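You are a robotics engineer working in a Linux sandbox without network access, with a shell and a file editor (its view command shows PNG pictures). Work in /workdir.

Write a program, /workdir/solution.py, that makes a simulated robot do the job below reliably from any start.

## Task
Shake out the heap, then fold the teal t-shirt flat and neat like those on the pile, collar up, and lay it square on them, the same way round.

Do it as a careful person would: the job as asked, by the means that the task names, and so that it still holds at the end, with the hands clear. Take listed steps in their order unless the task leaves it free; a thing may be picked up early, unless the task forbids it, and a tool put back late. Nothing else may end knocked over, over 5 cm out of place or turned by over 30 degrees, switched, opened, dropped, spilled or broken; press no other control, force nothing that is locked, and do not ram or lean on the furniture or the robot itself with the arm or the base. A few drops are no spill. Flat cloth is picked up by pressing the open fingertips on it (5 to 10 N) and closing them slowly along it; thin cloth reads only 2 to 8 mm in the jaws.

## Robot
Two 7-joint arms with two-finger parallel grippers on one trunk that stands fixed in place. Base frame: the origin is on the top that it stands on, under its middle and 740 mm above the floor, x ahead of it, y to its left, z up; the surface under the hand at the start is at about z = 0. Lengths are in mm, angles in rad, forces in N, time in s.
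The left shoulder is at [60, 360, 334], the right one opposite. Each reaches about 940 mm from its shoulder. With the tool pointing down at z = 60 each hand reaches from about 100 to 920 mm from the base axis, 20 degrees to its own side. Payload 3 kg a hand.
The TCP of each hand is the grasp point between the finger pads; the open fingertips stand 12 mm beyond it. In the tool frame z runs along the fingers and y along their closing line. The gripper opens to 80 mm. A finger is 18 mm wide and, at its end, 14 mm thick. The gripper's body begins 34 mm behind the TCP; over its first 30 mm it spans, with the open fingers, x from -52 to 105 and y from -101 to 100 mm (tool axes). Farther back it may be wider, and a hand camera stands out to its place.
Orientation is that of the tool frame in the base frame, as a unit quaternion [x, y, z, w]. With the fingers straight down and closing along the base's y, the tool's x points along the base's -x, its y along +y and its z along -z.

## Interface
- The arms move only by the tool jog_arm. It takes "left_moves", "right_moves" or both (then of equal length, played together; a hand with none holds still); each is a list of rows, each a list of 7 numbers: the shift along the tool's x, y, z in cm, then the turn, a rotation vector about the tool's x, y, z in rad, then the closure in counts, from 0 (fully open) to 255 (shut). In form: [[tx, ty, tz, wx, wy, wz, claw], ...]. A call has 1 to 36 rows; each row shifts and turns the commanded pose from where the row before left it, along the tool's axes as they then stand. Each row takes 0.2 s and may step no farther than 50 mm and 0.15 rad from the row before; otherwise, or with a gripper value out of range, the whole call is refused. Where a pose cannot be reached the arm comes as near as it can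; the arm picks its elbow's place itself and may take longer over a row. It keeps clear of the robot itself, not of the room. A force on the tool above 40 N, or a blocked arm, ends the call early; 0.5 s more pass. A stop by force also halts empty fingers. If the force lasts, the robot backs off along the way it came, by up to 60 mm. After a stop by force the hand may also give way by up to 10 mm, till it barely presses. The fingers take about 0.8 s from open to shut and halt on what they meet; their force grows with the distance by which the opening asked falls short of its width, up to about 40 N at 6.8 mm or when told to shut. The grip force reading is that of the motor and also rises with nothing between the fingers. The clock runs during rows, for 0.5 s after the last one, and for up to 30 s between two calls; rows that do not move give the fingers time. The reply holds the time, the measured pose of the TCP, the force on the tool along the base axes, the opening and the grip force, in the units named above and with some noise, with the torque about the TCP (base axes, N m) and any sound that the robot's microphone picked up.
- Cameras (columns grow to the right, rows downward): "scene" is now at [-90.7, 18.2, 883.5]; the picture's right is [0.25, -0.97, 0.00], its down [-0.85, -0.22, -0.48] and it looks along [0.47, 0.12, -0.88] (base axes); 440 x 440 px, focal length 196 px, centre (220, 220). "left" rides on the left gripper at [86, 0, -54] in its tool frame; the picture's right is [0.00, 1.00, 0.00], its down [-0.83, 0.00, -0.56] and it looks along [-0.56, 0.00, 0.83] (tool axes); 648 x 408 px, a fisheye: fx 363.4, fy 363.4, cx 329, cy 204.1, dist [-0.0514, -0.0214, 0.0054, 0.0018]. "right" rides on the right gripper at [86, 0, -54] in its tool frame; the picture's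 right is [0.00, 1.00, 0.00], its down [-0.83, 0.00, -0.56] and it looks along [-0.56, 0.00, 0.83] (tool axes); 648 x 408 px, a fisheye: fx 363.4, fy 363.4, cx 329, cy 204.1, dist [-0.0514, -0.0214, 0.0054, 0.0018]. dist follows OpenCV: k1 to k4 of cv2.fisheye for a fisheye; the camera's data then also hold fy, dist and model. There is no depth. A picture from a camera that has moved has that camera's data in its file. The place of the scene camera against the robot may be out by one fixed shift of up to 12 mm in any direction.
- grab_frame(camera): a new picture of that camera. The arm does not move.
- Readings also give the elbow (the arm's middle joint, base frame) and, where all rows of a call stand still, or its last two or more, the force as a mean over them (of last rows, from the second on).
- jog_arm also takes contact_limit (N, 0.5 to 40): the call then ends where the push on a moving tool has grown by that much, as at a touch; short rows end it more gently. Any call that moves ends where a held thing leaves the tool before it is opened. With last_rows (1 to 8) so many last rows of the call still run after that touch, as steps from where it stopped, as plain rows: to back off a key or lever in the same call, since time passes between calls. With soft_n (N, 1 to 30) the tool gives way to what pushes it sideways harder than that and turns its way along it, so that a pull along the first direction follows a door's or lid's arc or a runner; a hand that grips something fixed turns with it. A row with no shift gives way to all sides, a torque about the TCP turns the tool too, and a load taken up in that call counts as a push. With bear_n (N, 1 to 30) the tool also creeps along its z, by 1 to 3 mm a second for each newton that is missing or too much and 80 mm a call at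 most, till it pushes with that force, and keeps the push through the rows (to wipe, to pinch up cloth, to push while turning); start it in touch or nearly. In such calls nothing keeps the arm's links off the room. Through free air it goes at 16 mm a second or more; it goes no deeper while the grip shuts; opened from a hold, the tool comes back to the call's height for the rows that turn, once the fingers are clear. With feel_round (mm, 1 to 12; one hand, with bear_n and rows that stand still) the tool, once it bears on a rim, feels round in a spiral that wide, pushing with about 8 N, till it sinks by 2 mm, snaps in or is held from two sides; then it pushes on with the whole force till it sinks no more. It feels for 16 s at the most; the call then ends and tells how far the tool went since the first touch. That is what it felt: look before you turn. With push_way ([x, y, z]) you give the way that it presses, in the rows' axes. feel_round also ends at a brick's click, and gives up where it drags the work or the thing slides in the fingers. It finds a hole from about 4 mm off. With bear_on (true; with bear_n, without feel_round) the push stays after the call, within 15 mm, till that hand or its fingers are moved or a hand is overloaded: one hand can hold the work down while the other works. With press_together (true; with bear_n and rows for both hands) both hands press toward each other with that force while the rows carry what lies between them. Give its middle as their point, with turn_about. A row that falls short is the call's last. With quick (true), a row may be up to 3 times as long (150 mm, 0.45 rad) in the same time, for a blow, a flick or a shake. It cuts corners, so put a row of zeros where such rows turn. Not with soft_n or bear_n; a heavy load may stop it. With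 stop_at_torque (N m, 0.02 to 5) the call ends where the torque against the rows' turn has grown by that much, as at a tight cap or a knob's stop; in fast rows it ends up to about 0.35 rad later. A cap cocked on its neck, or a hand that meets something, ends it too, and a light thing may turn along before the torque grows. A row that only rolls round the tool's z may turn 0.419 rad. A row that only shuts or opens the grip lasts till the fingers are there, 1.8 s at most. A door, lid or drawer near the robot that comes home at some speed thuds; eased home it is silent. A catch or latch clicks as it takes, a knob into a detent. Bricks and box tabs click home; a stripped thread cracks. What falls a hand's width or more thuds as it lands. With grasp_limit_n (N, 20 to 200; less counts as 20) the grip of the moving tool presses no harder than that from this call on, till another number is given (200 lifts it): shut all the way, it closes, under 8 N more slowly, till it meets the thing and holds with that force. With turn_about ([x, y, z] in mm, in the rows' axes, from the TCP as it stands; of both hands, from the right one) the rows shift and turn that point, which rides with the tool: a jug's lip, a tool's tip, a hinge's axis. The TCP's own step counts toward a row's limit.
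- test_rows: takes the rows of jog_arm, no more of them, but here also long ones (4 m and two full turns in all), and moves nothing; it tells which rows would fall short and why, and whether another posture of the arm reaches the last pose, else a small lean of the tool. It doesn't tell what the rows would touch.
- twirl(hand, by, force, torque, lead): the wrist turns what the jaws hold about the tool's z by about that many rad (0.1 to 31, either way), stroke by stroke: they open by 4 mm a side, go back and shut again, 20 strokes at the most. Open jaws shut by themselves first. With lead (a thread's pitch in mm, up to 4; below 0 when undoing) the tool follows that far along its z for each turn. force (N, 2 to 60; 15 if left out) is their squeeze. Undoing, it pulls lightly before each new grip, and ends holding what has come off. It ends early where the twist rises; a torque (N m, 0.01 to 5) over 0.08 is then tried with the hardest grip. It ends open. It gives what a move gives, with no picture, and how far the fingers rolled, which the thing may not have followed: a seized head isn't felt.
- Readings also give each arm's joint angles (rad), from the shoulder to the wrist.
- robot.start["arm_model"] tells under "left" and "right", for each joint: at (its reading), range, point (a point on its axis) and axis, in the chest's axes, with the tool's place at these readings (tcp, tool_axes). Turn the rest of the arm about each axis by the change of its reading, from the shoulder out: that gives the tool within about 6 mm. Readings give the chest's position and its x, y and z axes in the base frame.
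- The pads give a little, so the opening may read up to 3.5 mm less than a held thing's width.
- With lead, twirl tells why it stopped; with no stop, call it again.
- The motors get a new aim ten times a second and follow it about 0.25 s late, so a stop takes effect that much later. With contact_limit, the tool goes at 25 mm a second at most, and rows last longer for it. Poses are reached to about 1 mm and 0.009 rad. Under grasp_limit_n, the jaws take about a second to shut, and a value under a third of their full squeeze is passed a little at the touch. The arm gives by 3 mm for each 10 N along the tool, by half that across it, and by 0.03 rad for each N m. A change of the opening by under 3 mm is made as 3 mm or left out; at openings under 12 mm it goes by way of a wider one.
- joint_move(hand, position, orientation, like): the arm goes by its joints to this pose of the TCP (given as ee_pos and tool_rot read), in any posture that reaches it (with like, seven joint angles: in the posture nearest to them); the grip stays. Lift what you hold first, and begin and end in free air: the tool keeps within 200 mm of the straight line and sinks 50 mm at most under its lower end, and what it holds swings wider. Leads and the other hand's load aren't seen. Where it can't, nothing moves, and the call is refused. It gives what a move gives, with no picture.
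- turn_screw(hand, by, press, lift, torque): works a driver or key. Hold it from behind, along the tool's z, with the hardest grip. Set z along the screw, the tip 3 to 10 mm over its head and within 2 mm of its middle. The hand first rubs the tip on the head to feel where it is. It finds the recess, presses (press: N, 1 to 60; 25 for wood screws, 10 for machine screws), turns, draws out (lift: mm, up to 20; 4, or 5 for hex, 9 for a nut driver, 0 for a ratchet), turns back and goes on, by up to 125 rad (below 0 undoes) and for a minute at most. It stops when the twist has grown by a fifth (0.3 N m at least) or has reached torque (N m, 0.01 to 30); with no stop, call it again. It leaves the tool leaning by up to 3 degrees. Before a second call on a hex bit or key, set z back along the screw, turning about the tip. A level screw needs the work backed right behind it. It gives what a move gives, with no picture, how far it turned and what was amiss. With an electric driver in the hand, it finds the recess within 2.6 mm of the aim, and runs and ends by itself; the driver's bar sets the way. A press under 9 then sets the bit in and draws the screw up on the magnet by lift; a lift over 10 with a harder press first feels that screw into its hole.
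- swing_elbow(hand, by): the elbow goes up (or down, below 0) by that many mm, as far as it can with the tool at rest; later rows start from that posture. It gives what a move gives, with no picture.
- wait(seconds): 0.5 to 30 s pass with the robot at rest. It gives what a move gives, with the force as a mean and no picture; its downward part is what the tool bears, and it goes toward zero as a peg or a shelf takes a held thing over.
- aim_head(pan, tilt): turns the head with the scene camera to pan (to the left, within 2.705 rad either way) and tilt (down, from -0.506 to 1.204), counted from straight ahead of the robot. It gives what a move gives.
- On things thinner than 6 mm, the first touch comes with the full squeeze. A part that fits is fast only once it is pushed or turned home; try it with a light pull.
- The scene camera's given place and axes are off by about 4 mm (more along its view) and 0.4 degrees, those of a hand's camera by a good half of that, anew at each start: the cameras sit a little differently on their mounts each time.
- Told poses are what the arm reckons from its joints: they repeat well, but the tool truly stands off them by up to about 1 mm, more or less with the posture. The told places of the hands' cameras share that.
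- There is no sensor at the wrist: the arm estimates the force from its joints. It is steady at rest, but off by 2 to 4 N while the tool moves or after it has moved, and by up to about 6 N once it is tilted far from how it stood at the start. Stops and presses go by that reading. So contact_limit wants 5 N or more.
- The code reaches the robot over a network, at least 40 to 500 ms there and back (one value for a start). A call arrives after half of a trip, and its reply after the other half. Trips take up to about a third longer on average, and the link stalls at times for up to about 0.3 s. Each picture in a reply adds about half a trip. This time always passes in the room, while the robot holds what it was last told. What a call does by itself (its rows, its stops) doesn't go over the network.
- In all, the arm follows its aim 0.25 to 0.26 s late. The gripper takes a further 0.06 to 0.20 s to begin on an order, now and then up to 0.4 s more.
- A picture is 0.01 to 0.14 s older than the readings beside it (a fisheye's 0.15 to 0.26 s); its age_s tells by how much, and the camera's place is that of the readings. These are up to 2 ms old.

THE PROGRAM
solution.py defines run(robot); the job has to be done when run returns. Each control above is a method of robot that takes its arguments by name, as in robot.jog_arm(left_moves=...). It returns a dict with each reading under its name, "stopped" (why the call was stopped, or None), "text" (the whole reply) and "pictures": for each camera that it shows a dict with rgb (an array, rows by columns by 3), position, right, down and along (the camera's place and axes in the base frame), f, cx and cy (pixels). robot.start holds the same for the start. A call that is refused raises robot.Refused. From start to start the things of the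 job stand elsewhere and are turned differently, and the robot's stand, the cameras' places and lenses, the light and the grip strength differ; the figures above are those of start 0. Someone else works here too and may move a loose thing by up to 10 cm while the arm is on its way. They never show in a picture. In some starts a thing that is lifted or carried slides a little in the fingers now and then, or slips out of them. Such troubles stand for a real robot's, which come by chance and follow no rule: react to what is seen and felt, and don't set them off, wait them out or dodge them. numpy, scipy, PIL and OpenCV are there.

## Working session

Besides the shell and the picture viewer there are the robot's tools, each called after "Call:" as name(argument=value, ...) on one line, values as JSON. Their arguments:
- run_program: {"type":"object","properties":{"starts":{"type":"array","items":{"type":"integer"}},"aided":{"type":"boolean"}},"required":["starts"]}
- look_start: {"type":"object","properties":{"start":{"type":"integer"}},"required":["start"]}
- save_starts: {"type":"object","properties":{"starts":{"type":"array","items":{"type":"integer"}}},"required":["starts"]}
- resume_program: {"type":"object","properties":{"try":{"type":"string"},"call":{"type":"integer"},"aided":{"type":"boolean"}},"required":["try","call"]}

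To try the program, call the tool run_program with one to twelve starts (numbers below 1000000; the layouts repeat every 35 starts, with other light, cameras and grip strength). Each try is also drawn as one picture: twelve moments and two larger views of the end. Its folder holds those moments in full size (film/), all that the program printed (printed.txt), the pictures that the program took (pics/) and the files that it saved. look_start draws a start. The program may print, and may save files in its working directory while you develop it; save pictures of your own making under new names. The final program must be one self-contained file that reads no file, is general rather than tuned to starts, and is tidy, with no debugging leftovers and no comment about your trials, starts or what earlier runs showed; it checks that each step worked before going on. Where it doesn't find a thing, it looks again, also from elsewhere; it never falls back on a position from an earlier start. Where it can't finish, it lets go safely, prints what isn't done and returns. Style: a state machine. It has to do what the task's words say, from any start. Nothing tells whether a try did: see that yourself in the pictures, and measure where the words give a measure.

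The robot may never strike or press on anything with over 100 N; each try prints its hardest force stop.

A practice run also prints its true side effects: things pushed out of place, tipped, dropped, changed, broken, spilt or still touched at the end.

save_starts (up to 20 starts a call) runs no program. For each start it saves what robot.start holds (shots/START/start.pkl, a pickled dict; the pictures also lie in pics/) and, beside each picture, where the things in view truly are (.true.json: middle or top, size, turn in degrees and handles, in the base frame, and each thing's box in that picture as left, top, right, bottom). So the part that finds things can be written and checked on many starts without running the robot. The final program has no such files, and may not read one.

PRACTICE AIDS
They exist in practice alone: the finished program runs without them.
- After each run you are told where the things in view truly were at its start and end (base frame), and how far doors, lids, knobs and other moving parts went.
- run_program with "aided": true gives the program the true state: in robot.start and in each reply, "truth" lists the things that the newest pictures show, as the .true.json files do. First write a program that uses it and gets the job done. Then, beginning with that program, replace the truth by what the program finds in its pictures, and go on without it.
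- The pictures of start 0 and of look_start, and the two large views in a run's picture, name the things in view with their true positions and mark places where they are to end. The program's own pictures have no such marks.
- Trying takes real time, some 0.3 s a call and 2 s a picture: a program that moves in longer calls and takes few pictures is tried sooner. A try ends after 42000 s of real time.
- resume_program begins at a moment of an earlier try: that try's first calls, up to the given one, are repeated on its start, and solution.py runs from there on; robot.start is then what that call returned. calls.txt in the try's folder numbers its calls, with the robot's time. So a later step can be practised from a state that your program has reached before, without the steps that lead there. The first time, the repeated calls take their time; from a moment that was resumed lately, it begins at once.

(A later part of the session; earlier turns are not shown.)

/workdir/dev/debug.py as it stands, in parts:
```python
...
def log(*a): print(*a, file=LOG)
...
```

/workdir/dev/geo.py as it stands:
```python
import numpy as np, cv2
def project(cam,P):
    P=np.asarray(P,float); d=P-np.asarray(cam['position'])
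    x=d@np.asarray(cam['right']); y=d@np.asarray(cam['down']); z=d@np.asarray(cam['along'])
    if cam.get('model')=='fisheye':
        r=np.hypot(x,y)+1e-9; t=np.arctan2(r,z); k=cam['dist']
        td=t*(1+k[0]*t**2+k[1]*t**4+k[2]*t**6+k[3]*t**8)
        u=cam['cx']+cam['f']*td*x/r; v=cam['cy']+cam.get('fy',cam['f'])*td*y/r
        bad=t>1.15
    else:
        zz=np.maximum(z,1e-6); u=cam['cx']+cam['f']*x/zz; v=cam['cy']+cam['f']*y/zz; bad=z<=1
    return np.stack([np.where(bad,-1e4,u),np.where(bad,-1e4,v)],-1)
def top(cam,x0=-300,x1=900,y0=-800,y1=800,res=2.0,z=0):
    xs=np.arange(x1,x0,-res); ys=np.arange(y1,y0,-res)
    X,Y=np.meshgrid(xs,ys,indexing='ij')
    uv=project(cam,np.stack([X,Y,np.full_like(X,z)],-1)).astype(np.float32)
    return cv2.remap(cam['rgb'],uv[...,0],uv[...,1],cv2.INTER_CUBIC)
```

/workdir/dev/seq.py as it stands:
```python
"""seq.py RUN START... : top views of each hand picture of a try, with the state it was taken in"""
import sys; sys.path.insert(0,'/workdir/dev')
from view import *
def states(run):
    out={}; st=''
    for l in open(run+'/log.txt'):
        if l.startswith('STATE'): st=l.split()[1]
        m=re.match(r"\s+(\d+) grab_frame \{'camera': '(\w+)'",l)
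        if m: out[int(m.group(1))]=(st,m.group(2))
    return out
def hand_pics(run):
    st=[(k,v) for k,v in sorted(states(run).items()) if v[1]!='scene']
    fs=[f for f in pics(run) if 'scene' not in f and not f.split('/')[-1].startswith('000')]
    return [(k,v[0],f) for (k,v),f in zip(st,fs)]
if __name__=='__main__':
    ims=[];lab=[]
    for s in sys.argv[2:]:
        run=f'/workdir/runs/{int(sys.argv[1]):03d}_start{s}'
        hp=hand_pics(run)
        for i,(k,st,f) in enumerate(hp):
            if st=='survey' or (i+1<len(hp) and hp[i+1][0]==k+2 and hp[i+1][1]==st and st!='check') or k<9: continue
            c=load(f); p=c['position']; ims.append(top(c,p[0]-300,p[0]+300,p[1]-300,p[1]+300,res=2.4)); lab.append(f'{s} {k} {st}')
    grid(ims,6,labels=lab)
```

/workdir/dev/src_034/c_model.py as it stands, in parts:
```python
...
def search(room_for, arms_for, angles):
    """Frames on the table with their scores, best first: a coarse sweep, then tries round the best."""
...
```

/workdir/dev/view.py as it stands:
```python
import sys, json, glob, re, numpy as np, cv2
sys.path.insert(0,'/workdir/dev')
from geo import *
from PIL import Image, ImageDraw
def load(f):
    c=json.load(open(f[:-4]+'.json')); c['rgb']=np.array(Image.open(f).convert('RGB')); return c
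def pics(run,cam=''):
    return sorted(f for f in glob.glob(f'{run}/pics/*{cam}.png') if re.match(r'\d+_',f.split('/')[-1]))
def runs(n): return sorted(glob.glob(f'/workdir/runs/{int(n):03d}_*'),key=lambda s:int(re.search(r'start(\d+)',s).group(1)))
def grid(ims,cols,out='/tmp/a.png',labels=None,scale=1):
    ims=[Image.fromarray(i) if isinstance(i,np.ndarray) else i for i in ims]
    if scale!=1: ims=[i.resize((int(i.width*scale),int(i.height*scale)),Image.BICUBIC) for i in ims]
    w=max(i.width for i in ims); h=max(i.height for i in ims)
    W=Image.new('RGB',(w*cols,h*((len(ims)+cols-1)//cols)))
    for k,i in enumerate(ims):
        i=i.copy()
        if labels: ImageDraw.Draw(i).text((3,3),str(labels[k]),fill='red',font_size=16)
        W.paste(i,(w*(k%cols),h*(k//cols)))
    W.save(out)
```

View /tmp/a.png

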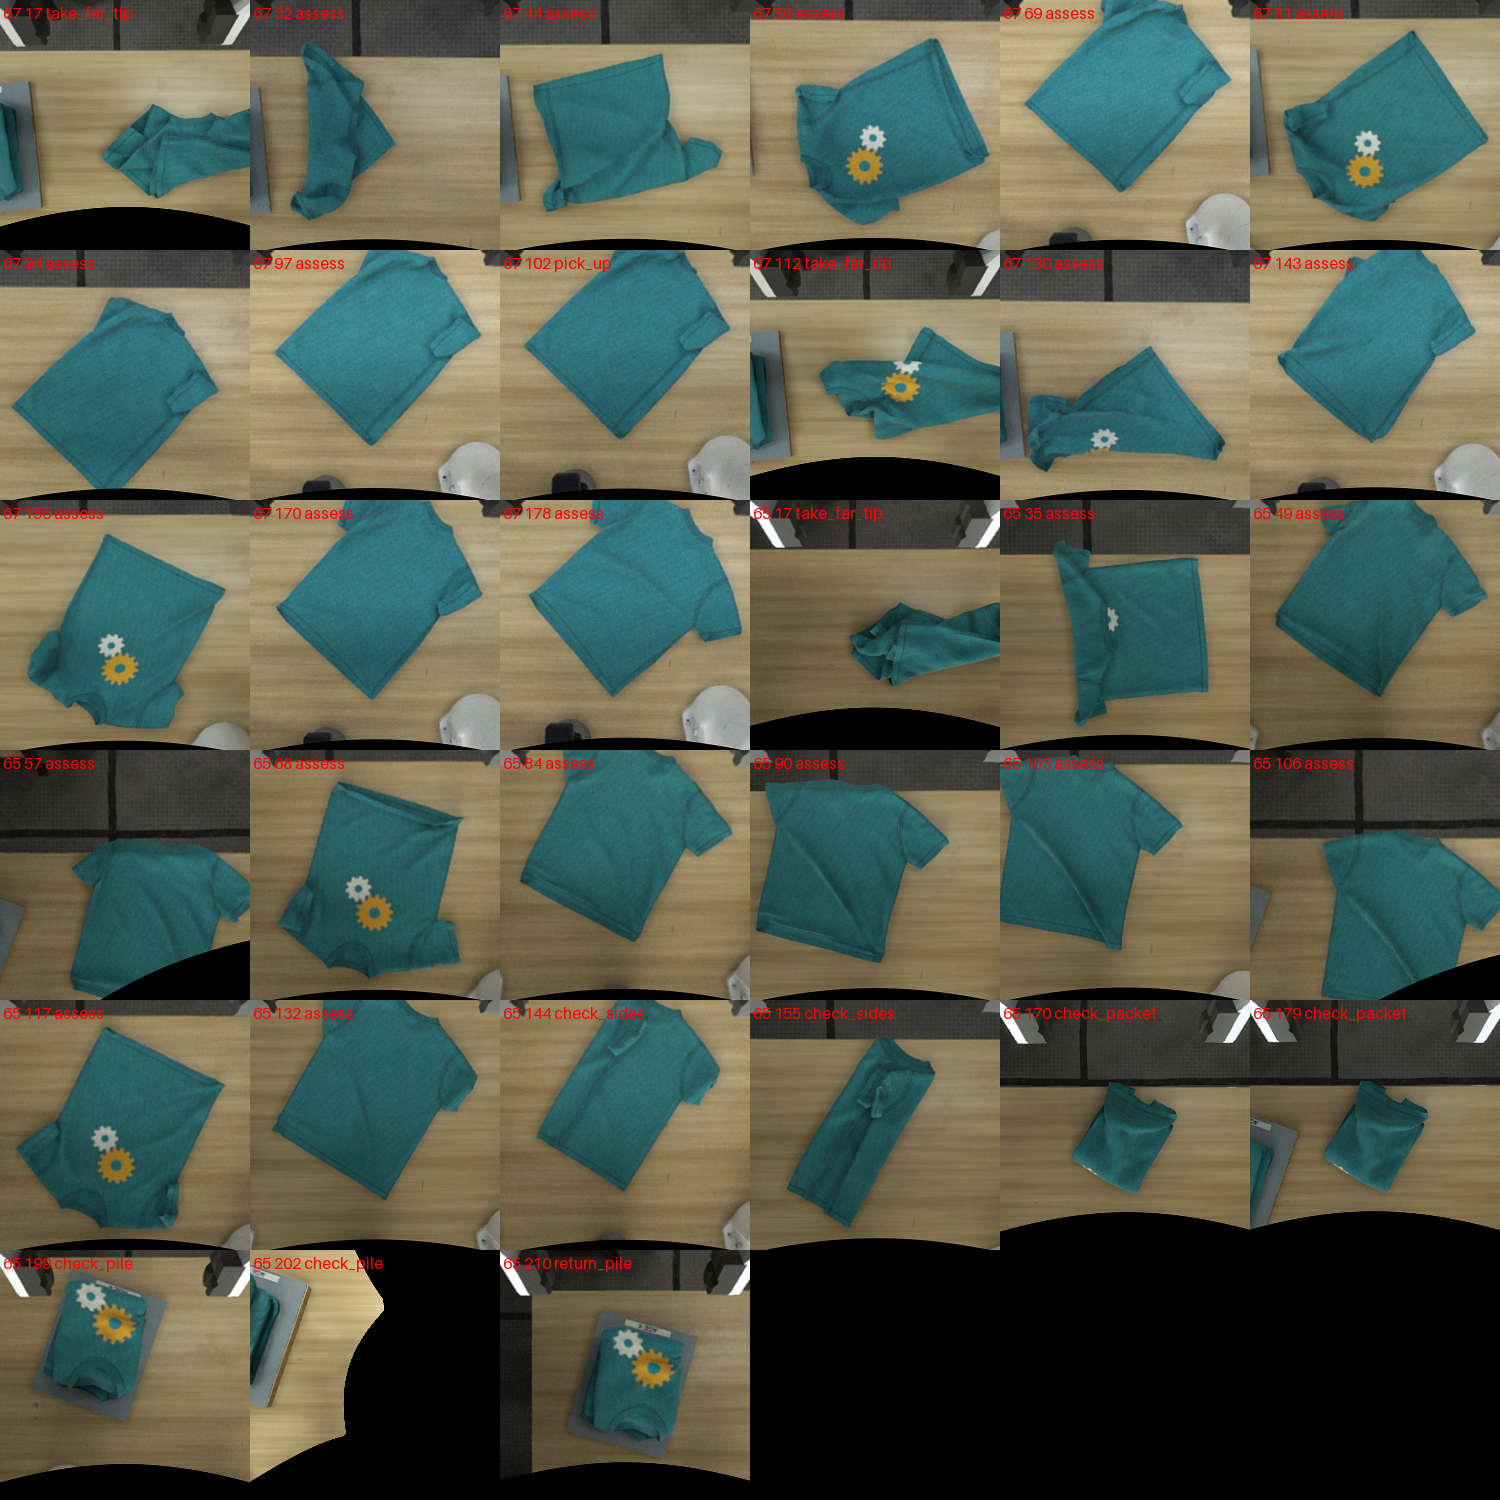

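```bash
cd /workdir && cat dev/sleeves.py; cat dev/halves.py | head -30; for s in 56 58 65 66; do echo == $s; grep "STATE\|sleeve\|TROUBLE" runs/034_start$s/log.txt | cut -c1-60 | awk '/fold_side/{exit} {print}' | tail -n +7 | tr '\n' ' ' | sed 's/STATE/\n/g; s/real [0-9]*//g'; done;  python3 dev/sleeves.py 034 56 58 65 66
```

```text
"""sleeves.py RUN START...: upper half of the shirt at each assess"""
import sys; sys.path.insert(0,'/workdir/dev')
from halves import *
ims=[];lab=[]
for s in sys.argv[2:]:
    run=f'/workdir/runs/{int(sys.argv[1]):03d}_start{s}'
    hp=hand_pics(run)
    for i,(k,st,f) in enumerate(hp):
        if st!='assess' or (i+1<len(hp) and hp[i+1][1]=='assess' and hp[i+1][0]-k<7): continue
        j=job(run,k)
        if j['frame'] is None or not j['counts']['turnovers']: continue
        ims.append(local(load(f),j['frame'],200,460,260,5,1.05)); lab.append(f'{s} {k}')
grid(ims,3,labels=lab)
"""halves.py RUN: top views in the shirt's frame: after both side folds, after half fold, on the pile"""
import sys; sys.path.insert(0,'/workdir/dev')
from view import *
from seq import hand_pics
import pickle
src=open('/workdir/solution.py').read().split('# ================= development only')[0]
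G={}; exec(src,G)
def local(c,frame,a0,a1,w,h,res=1.0):
    A,B=np.meshgrid(np.arange(a1,a0,-res),np.arange(w,-w,-res),indexing='ij')
    P=G['to_world'](frame,A,B); px=G['project'](c,np.insert(P,2,h,-1)).astype(np.float32)
    return cv2.remap(c['rgb'],px,None,cv2.INTER_CUBIC)
def job(run,k):
    fs=sorted(glob.glob(run+'/job_*.pkl')); f=([f for f in fs if int(f[-7:-4])>=k]+fs[-1:])[0]
    return pickle.load(open(f,'rb'))
if __name__=='__main__':
  ims=[];lab=[]
  for run in runs(sys.argv[1]):
    s=run.split('start')[1]
    if sys.argv[2:] and s not in sys.argv[2:]: continue
    hp=hand_pics(run)
    sd=[x for x in hp if x[1]=='check_sides']; pk=[x for x in hp if x[1]=='check_packet']; pl=[x for x in hp if x[1]=='check_pile']
    if not pl: continue
    k,_,f=sd[-1]; fr=job(run,k)['frame']
    ims.append(local(load(f),fr,-20,460,150,12,1.4)); lab.append(f'{s} {k}')
    k,_,f=pk[1]; ims.append(local(load(f),fr,160,460,150,20,1.4)); lab.append(f'{s} {k}')
    k,_,f=pl[0]; ims.append(local(load(f),job(run,k-3)['pile']+(0,0,np.pi),-150,150,150,70,1.4)); lab.append(f'{s} {k}')
  grid(ims,6,labels=lab)
== 56

 assess call 39 t 126.0     sleeve [246. 176.]    sleeve [ 272. -229.] 
 turn_over call 41 t 129.9  
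 assess call 50 t 165.3     sleeve [291. 171.]    sleeve [ 316. -214.] 
 brush_sleeve call 54 t 173.0     sleeve [291. 171.]    sleeve [ 316. -214.] 
 assess call 58 t 184.3     sleeve [303. 143.]    sleeve [ 280. -210.] 
 turn_over call 60 t 188.5  
 assess call 69 t 228.2     sleeve [309. 217.]    sleeve [ 315. -214.] 
 turn_over call 71 t 231.6  
 assess call 80 t 264.6     sleeve [314. 201.]    sleeve [ 314. -220.] == 58
   sleeve [299. 207.]    sleeve [ 308. -225.] 
 turn_over call 36 t 110.4  
 assess call 45 t 156.8     sleeve [311. 184.]    sleeve [ 322. -231.] 
 brush_sleeve call 49 t 163.2     sleeve [311. 184.]    sleeve [ 322. -231.] 
 assess call 53 t 173.4     sleeve [310. 196.]    sleeve [ 293. -231.] 
 draw_sleeve call 58 t 182.4     sleeve [310. 196.]    sleeve [ 293. -231.] 
 assess call 65 t 204.1     sleeve [313. 219.]    sleeve [ 292. -230.] == 65
   sleeve [307. 203.]    sleeve [ 316. -218.] 
 turn_over call 35 t 97.7  
 assess call 44 t 133.6     sleeve [289. 199.]    sleeve [ 327. -222.] 
 brush_sleeve call 49 t 144.2     sleeve [289. 199.]    sleeve [ 327. -222.] 
 assess call 53 t 155.1     sleeve [291. 195.]    sleeve [ 310. -227.] 
 turn_over call 57 t 162.8  
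 assess call 66 t 206.3     sleeve [319. 235.]    sleeve [ 334. -181.] 
 turn_over call 68 t 210.1  
 assess call 77 t 247.9     sleeve [341. 198.]    sleeve [ 327. -239.] 
 brush_sleeve call 84 t 260.2     sleeve [341. 198.]    sleeve [ 327. -239.] 
 assess call 88 t 272.2     sleeve [330. 199.]    sleeve [ 307. -235.] 
 turn_over call 90 t 275.5  TROUBLE stopped in row 3 (left hand): the held thing left th 
 recover call 96 t 307.7  
 assess call 100 t 318.5     sleeve [334. 195.]    sleeve [ 295. -233.] 
 turn_over call 106 t 331.2  
 assess call 115 t 378.8     sleeve [325. 193.]    sleeve [ 339. -198.] 
 turn_over call 117 t 382.6  
 assess call 126 t 419.1     sleeve [343. 205.]    sleeve [ 309. -200.] == 66
   sleeve [249. 177.]    sleeve [ 287. -207.] 
 turn_over call 31 t 97.8  
 assess call 41 t 146.9     sleeve [343. 193.]    sleeve [ 309. -225.] 
 brush_sleeve call 46 t 153.8     sleeve [343. 193.]    sleeve [ 309. -225.] 
 assess call 50 t 163.4     sleeve [318. 227.]    sleeve [ 308. -225.] 
```

View /tmp/a.png

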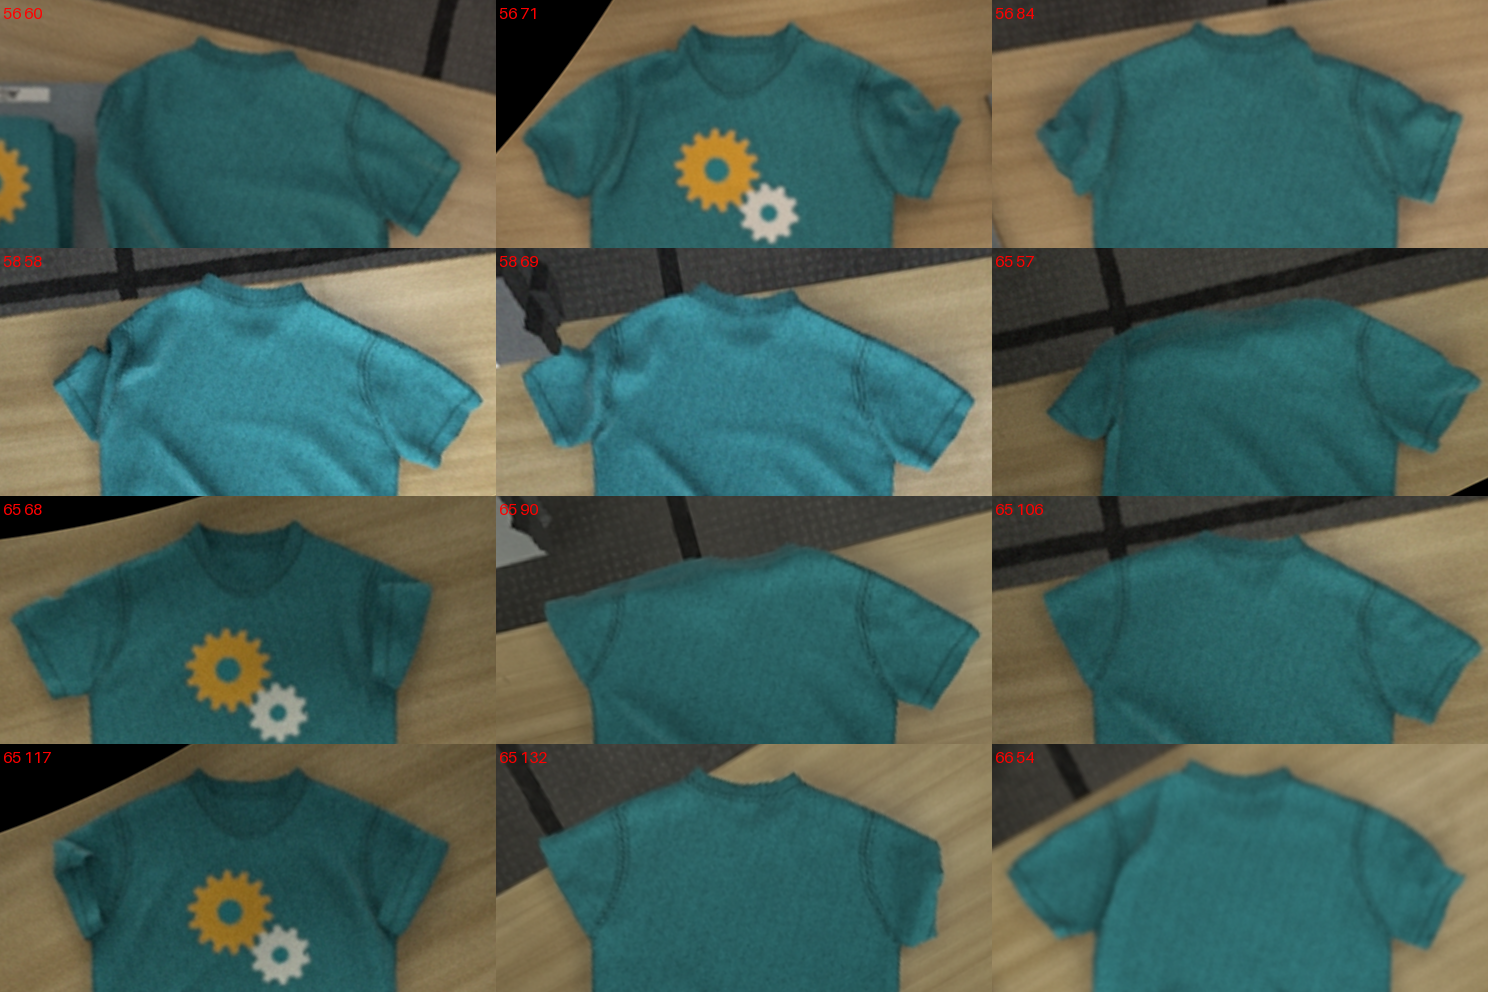

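```bash
cd /workdir && cat > dev/tops.py <<'E'
import sys; sys.path.insert(0,'/workdir/dev')
from view import runs
import re,ast
for r in sys.argv[1:]:
  for run in runs(r):
    L=open(run+'/log.txt').read().split('\n'); st=''; seq=[]; sl=[]; n=0
    for l in L:
        if l.startswith('STATE'): st=l.split()[1]; n+=1
        if st=='assess' and l.startswith('   sleeve'): sl.append(l[10:])
        if "'top_z'" in l:
            z=float(re.search(r"'top_z': ([\d.]+)",l).group(1))
            if st=='assess': seq=[]
            if not seq or seq[-1][0]!=n: seq.append((n,st,z))
    if any(s[1]=='check_pile' for s in seq): print(r,run.split('start')[1],sl[-2:],[(s[6:9] if s!='assess' else 'flat',int(z-51*(z>60))) for _,s,z in seq if s!='return_pile'])
E
python3 dev/tops.py 19 20 21 22 34; python3 dev/halves.py 034
```

```text
19 6 [] [('flat', 25), ('sid', 29), ('sid', 36), ('pac', 42), ('pac', 42), ('pil', 42)]
19 8 [] [('flat', 20), ('sid', 38), ('sid', 38), ('pac', 37), ('pac', 37), ('pil', 34)]
19 13 [] [('flat', 28), ('sid', 35), ('sid', 39), ('pac', 53), ('pac', 53), ('pil', 40)]
19 21 [] [('flat', 25), ('sid', 44), ('sid', 45), ('pac', 40), ('pac', 40), ('pil', 35)]
19 22 [] [('flat', 21), ('sid', 31), ('sid', 32), ('pac', 40), ('pac', 40), ('pil', 36)]
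19 24 [] [('flat', 25), ('sid', 29), ('sid', 46), ('pac', 44), ('pac', 44), ('pil', 45)]
19 28 [] [('flat', 23), ('sid', 30), ('sid', 31), ('sid', 31), ('pac', 40), ('pac', 40), ('pac', 40), ('pil', 36)]
20 0 [] [('flat', 30), ('sid', 47), ('sid', 44), ('pac', 43), ('pac', 43), ('pil', 44)]
20 35 [] [('flat', 34), ('sid', 41), ('sid', 41), ('pac', 39), ('pac', 39), ('pac', 39), ('pil', 37)]
20 105 [] [('flat', 23), ('sid', 32), ('sid', 37), ('pac', 41), ('pac', 41), ('pil', 42)]
22 2 ['[308. 217.]', '[ 321. -234.]'] [('flat', 22), ('sid', 44), ('sid', 43), ('pac', 39), ('pil', 34)]
22 14 ['[331. 220.]', '[ 302. -214.]'] [('flat', 22), ('sid', 30), ('sid', 34), ('pac', 43), ('pac', 43), ('pil', 37)]
22 17 ['[325. 223.]', '[ 325. -230.]'] [('flat', 19), ('sid', 31), ('sid', 36), ('pac', 45), ('pac', 45), ('pil', 34)]
22 18 ['[305. 221.]', '[ 298. -231.]'] [('flat', 26), ('sid', 31), ('sid', 32), ('pac', 53), ('pac', 53), ('pil', 43)]
22 19 ['[309. 202.]', '[ 309. -231.]'] [('flat', 18), ('sid', 42), ('sid', 40), ('pac', 42), ('pac', 42), ('pil', 38)]
22 23 ['[316. 236.]', '[ 321. -237.]'] [('flat', 19), ('sid', 35), ('sid', 27), ('pac', 40), ('pac', 40), ('pil', 32)]
22 25 ['[323. 232.]', '[ 308. -234.]'] [('flat', 21), ('sid', 24), ('sid', 30), ('pac', 40), ('pac', 40), ('pil', 35)]
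34 37 ['[330. 207.]', '[ 314. -210.]'] [('flat', 29), ('sid', 32), ('sid', 37), ('pac', 43), ('pac', 43), ('pil', 40)]
34 50 ['[322. 216.]', '[ 324. -235.]'] [('flat', 22), ('sid', 31), ('sid', 31), ('pac', 52), ('pac', 52), ('pil', 41)]
34 53 ['[324. 223.]', '[ 309. -228.]'] [('flat', 24), ('sid', 34), ('sid', 33), ('pac', 50), ('pil', 34)]
34 56 ['[314. 201.]', '[ 314. -220.]'] [('flat', 25), ('sid', 40), ('sid', 45), ('pac', 41), ('pac', 41), ('pil', 40)]
34 58 ['[313. 219.]', '[ 292. -230.]'] [('flat', 24), ('sid', 32), ('sid', 39), ('pac', 39), ('pac', 39), ('pil', 39)]
34 65 ['[343. 205.]', '[ 309. -200.]'] [('flat', 30), ('sid', 33), ('sid', 47), ('pac', 48), ('pac', 48), ('pil', 35)]
34 66 ['[318. 227.]', '[ 308. -225.]'] [('flat', 27), ('sid', 35), ('sid', 32), ('pac', 52), ('pil', 37)]
34 68 ['[328. 226.]', '[ 311. -227.]'] [('flat', 21), ('sid', 30), ('sid', 32), ('pac', 37), ('pil', 43)]
34 69 ['[324. 205.]', '[ 317. -230.]'] [('flat', 29), ('sid', 40), ('sid', 40), ('pac', 51), ('pac', 51), ('pil', 41)]
```

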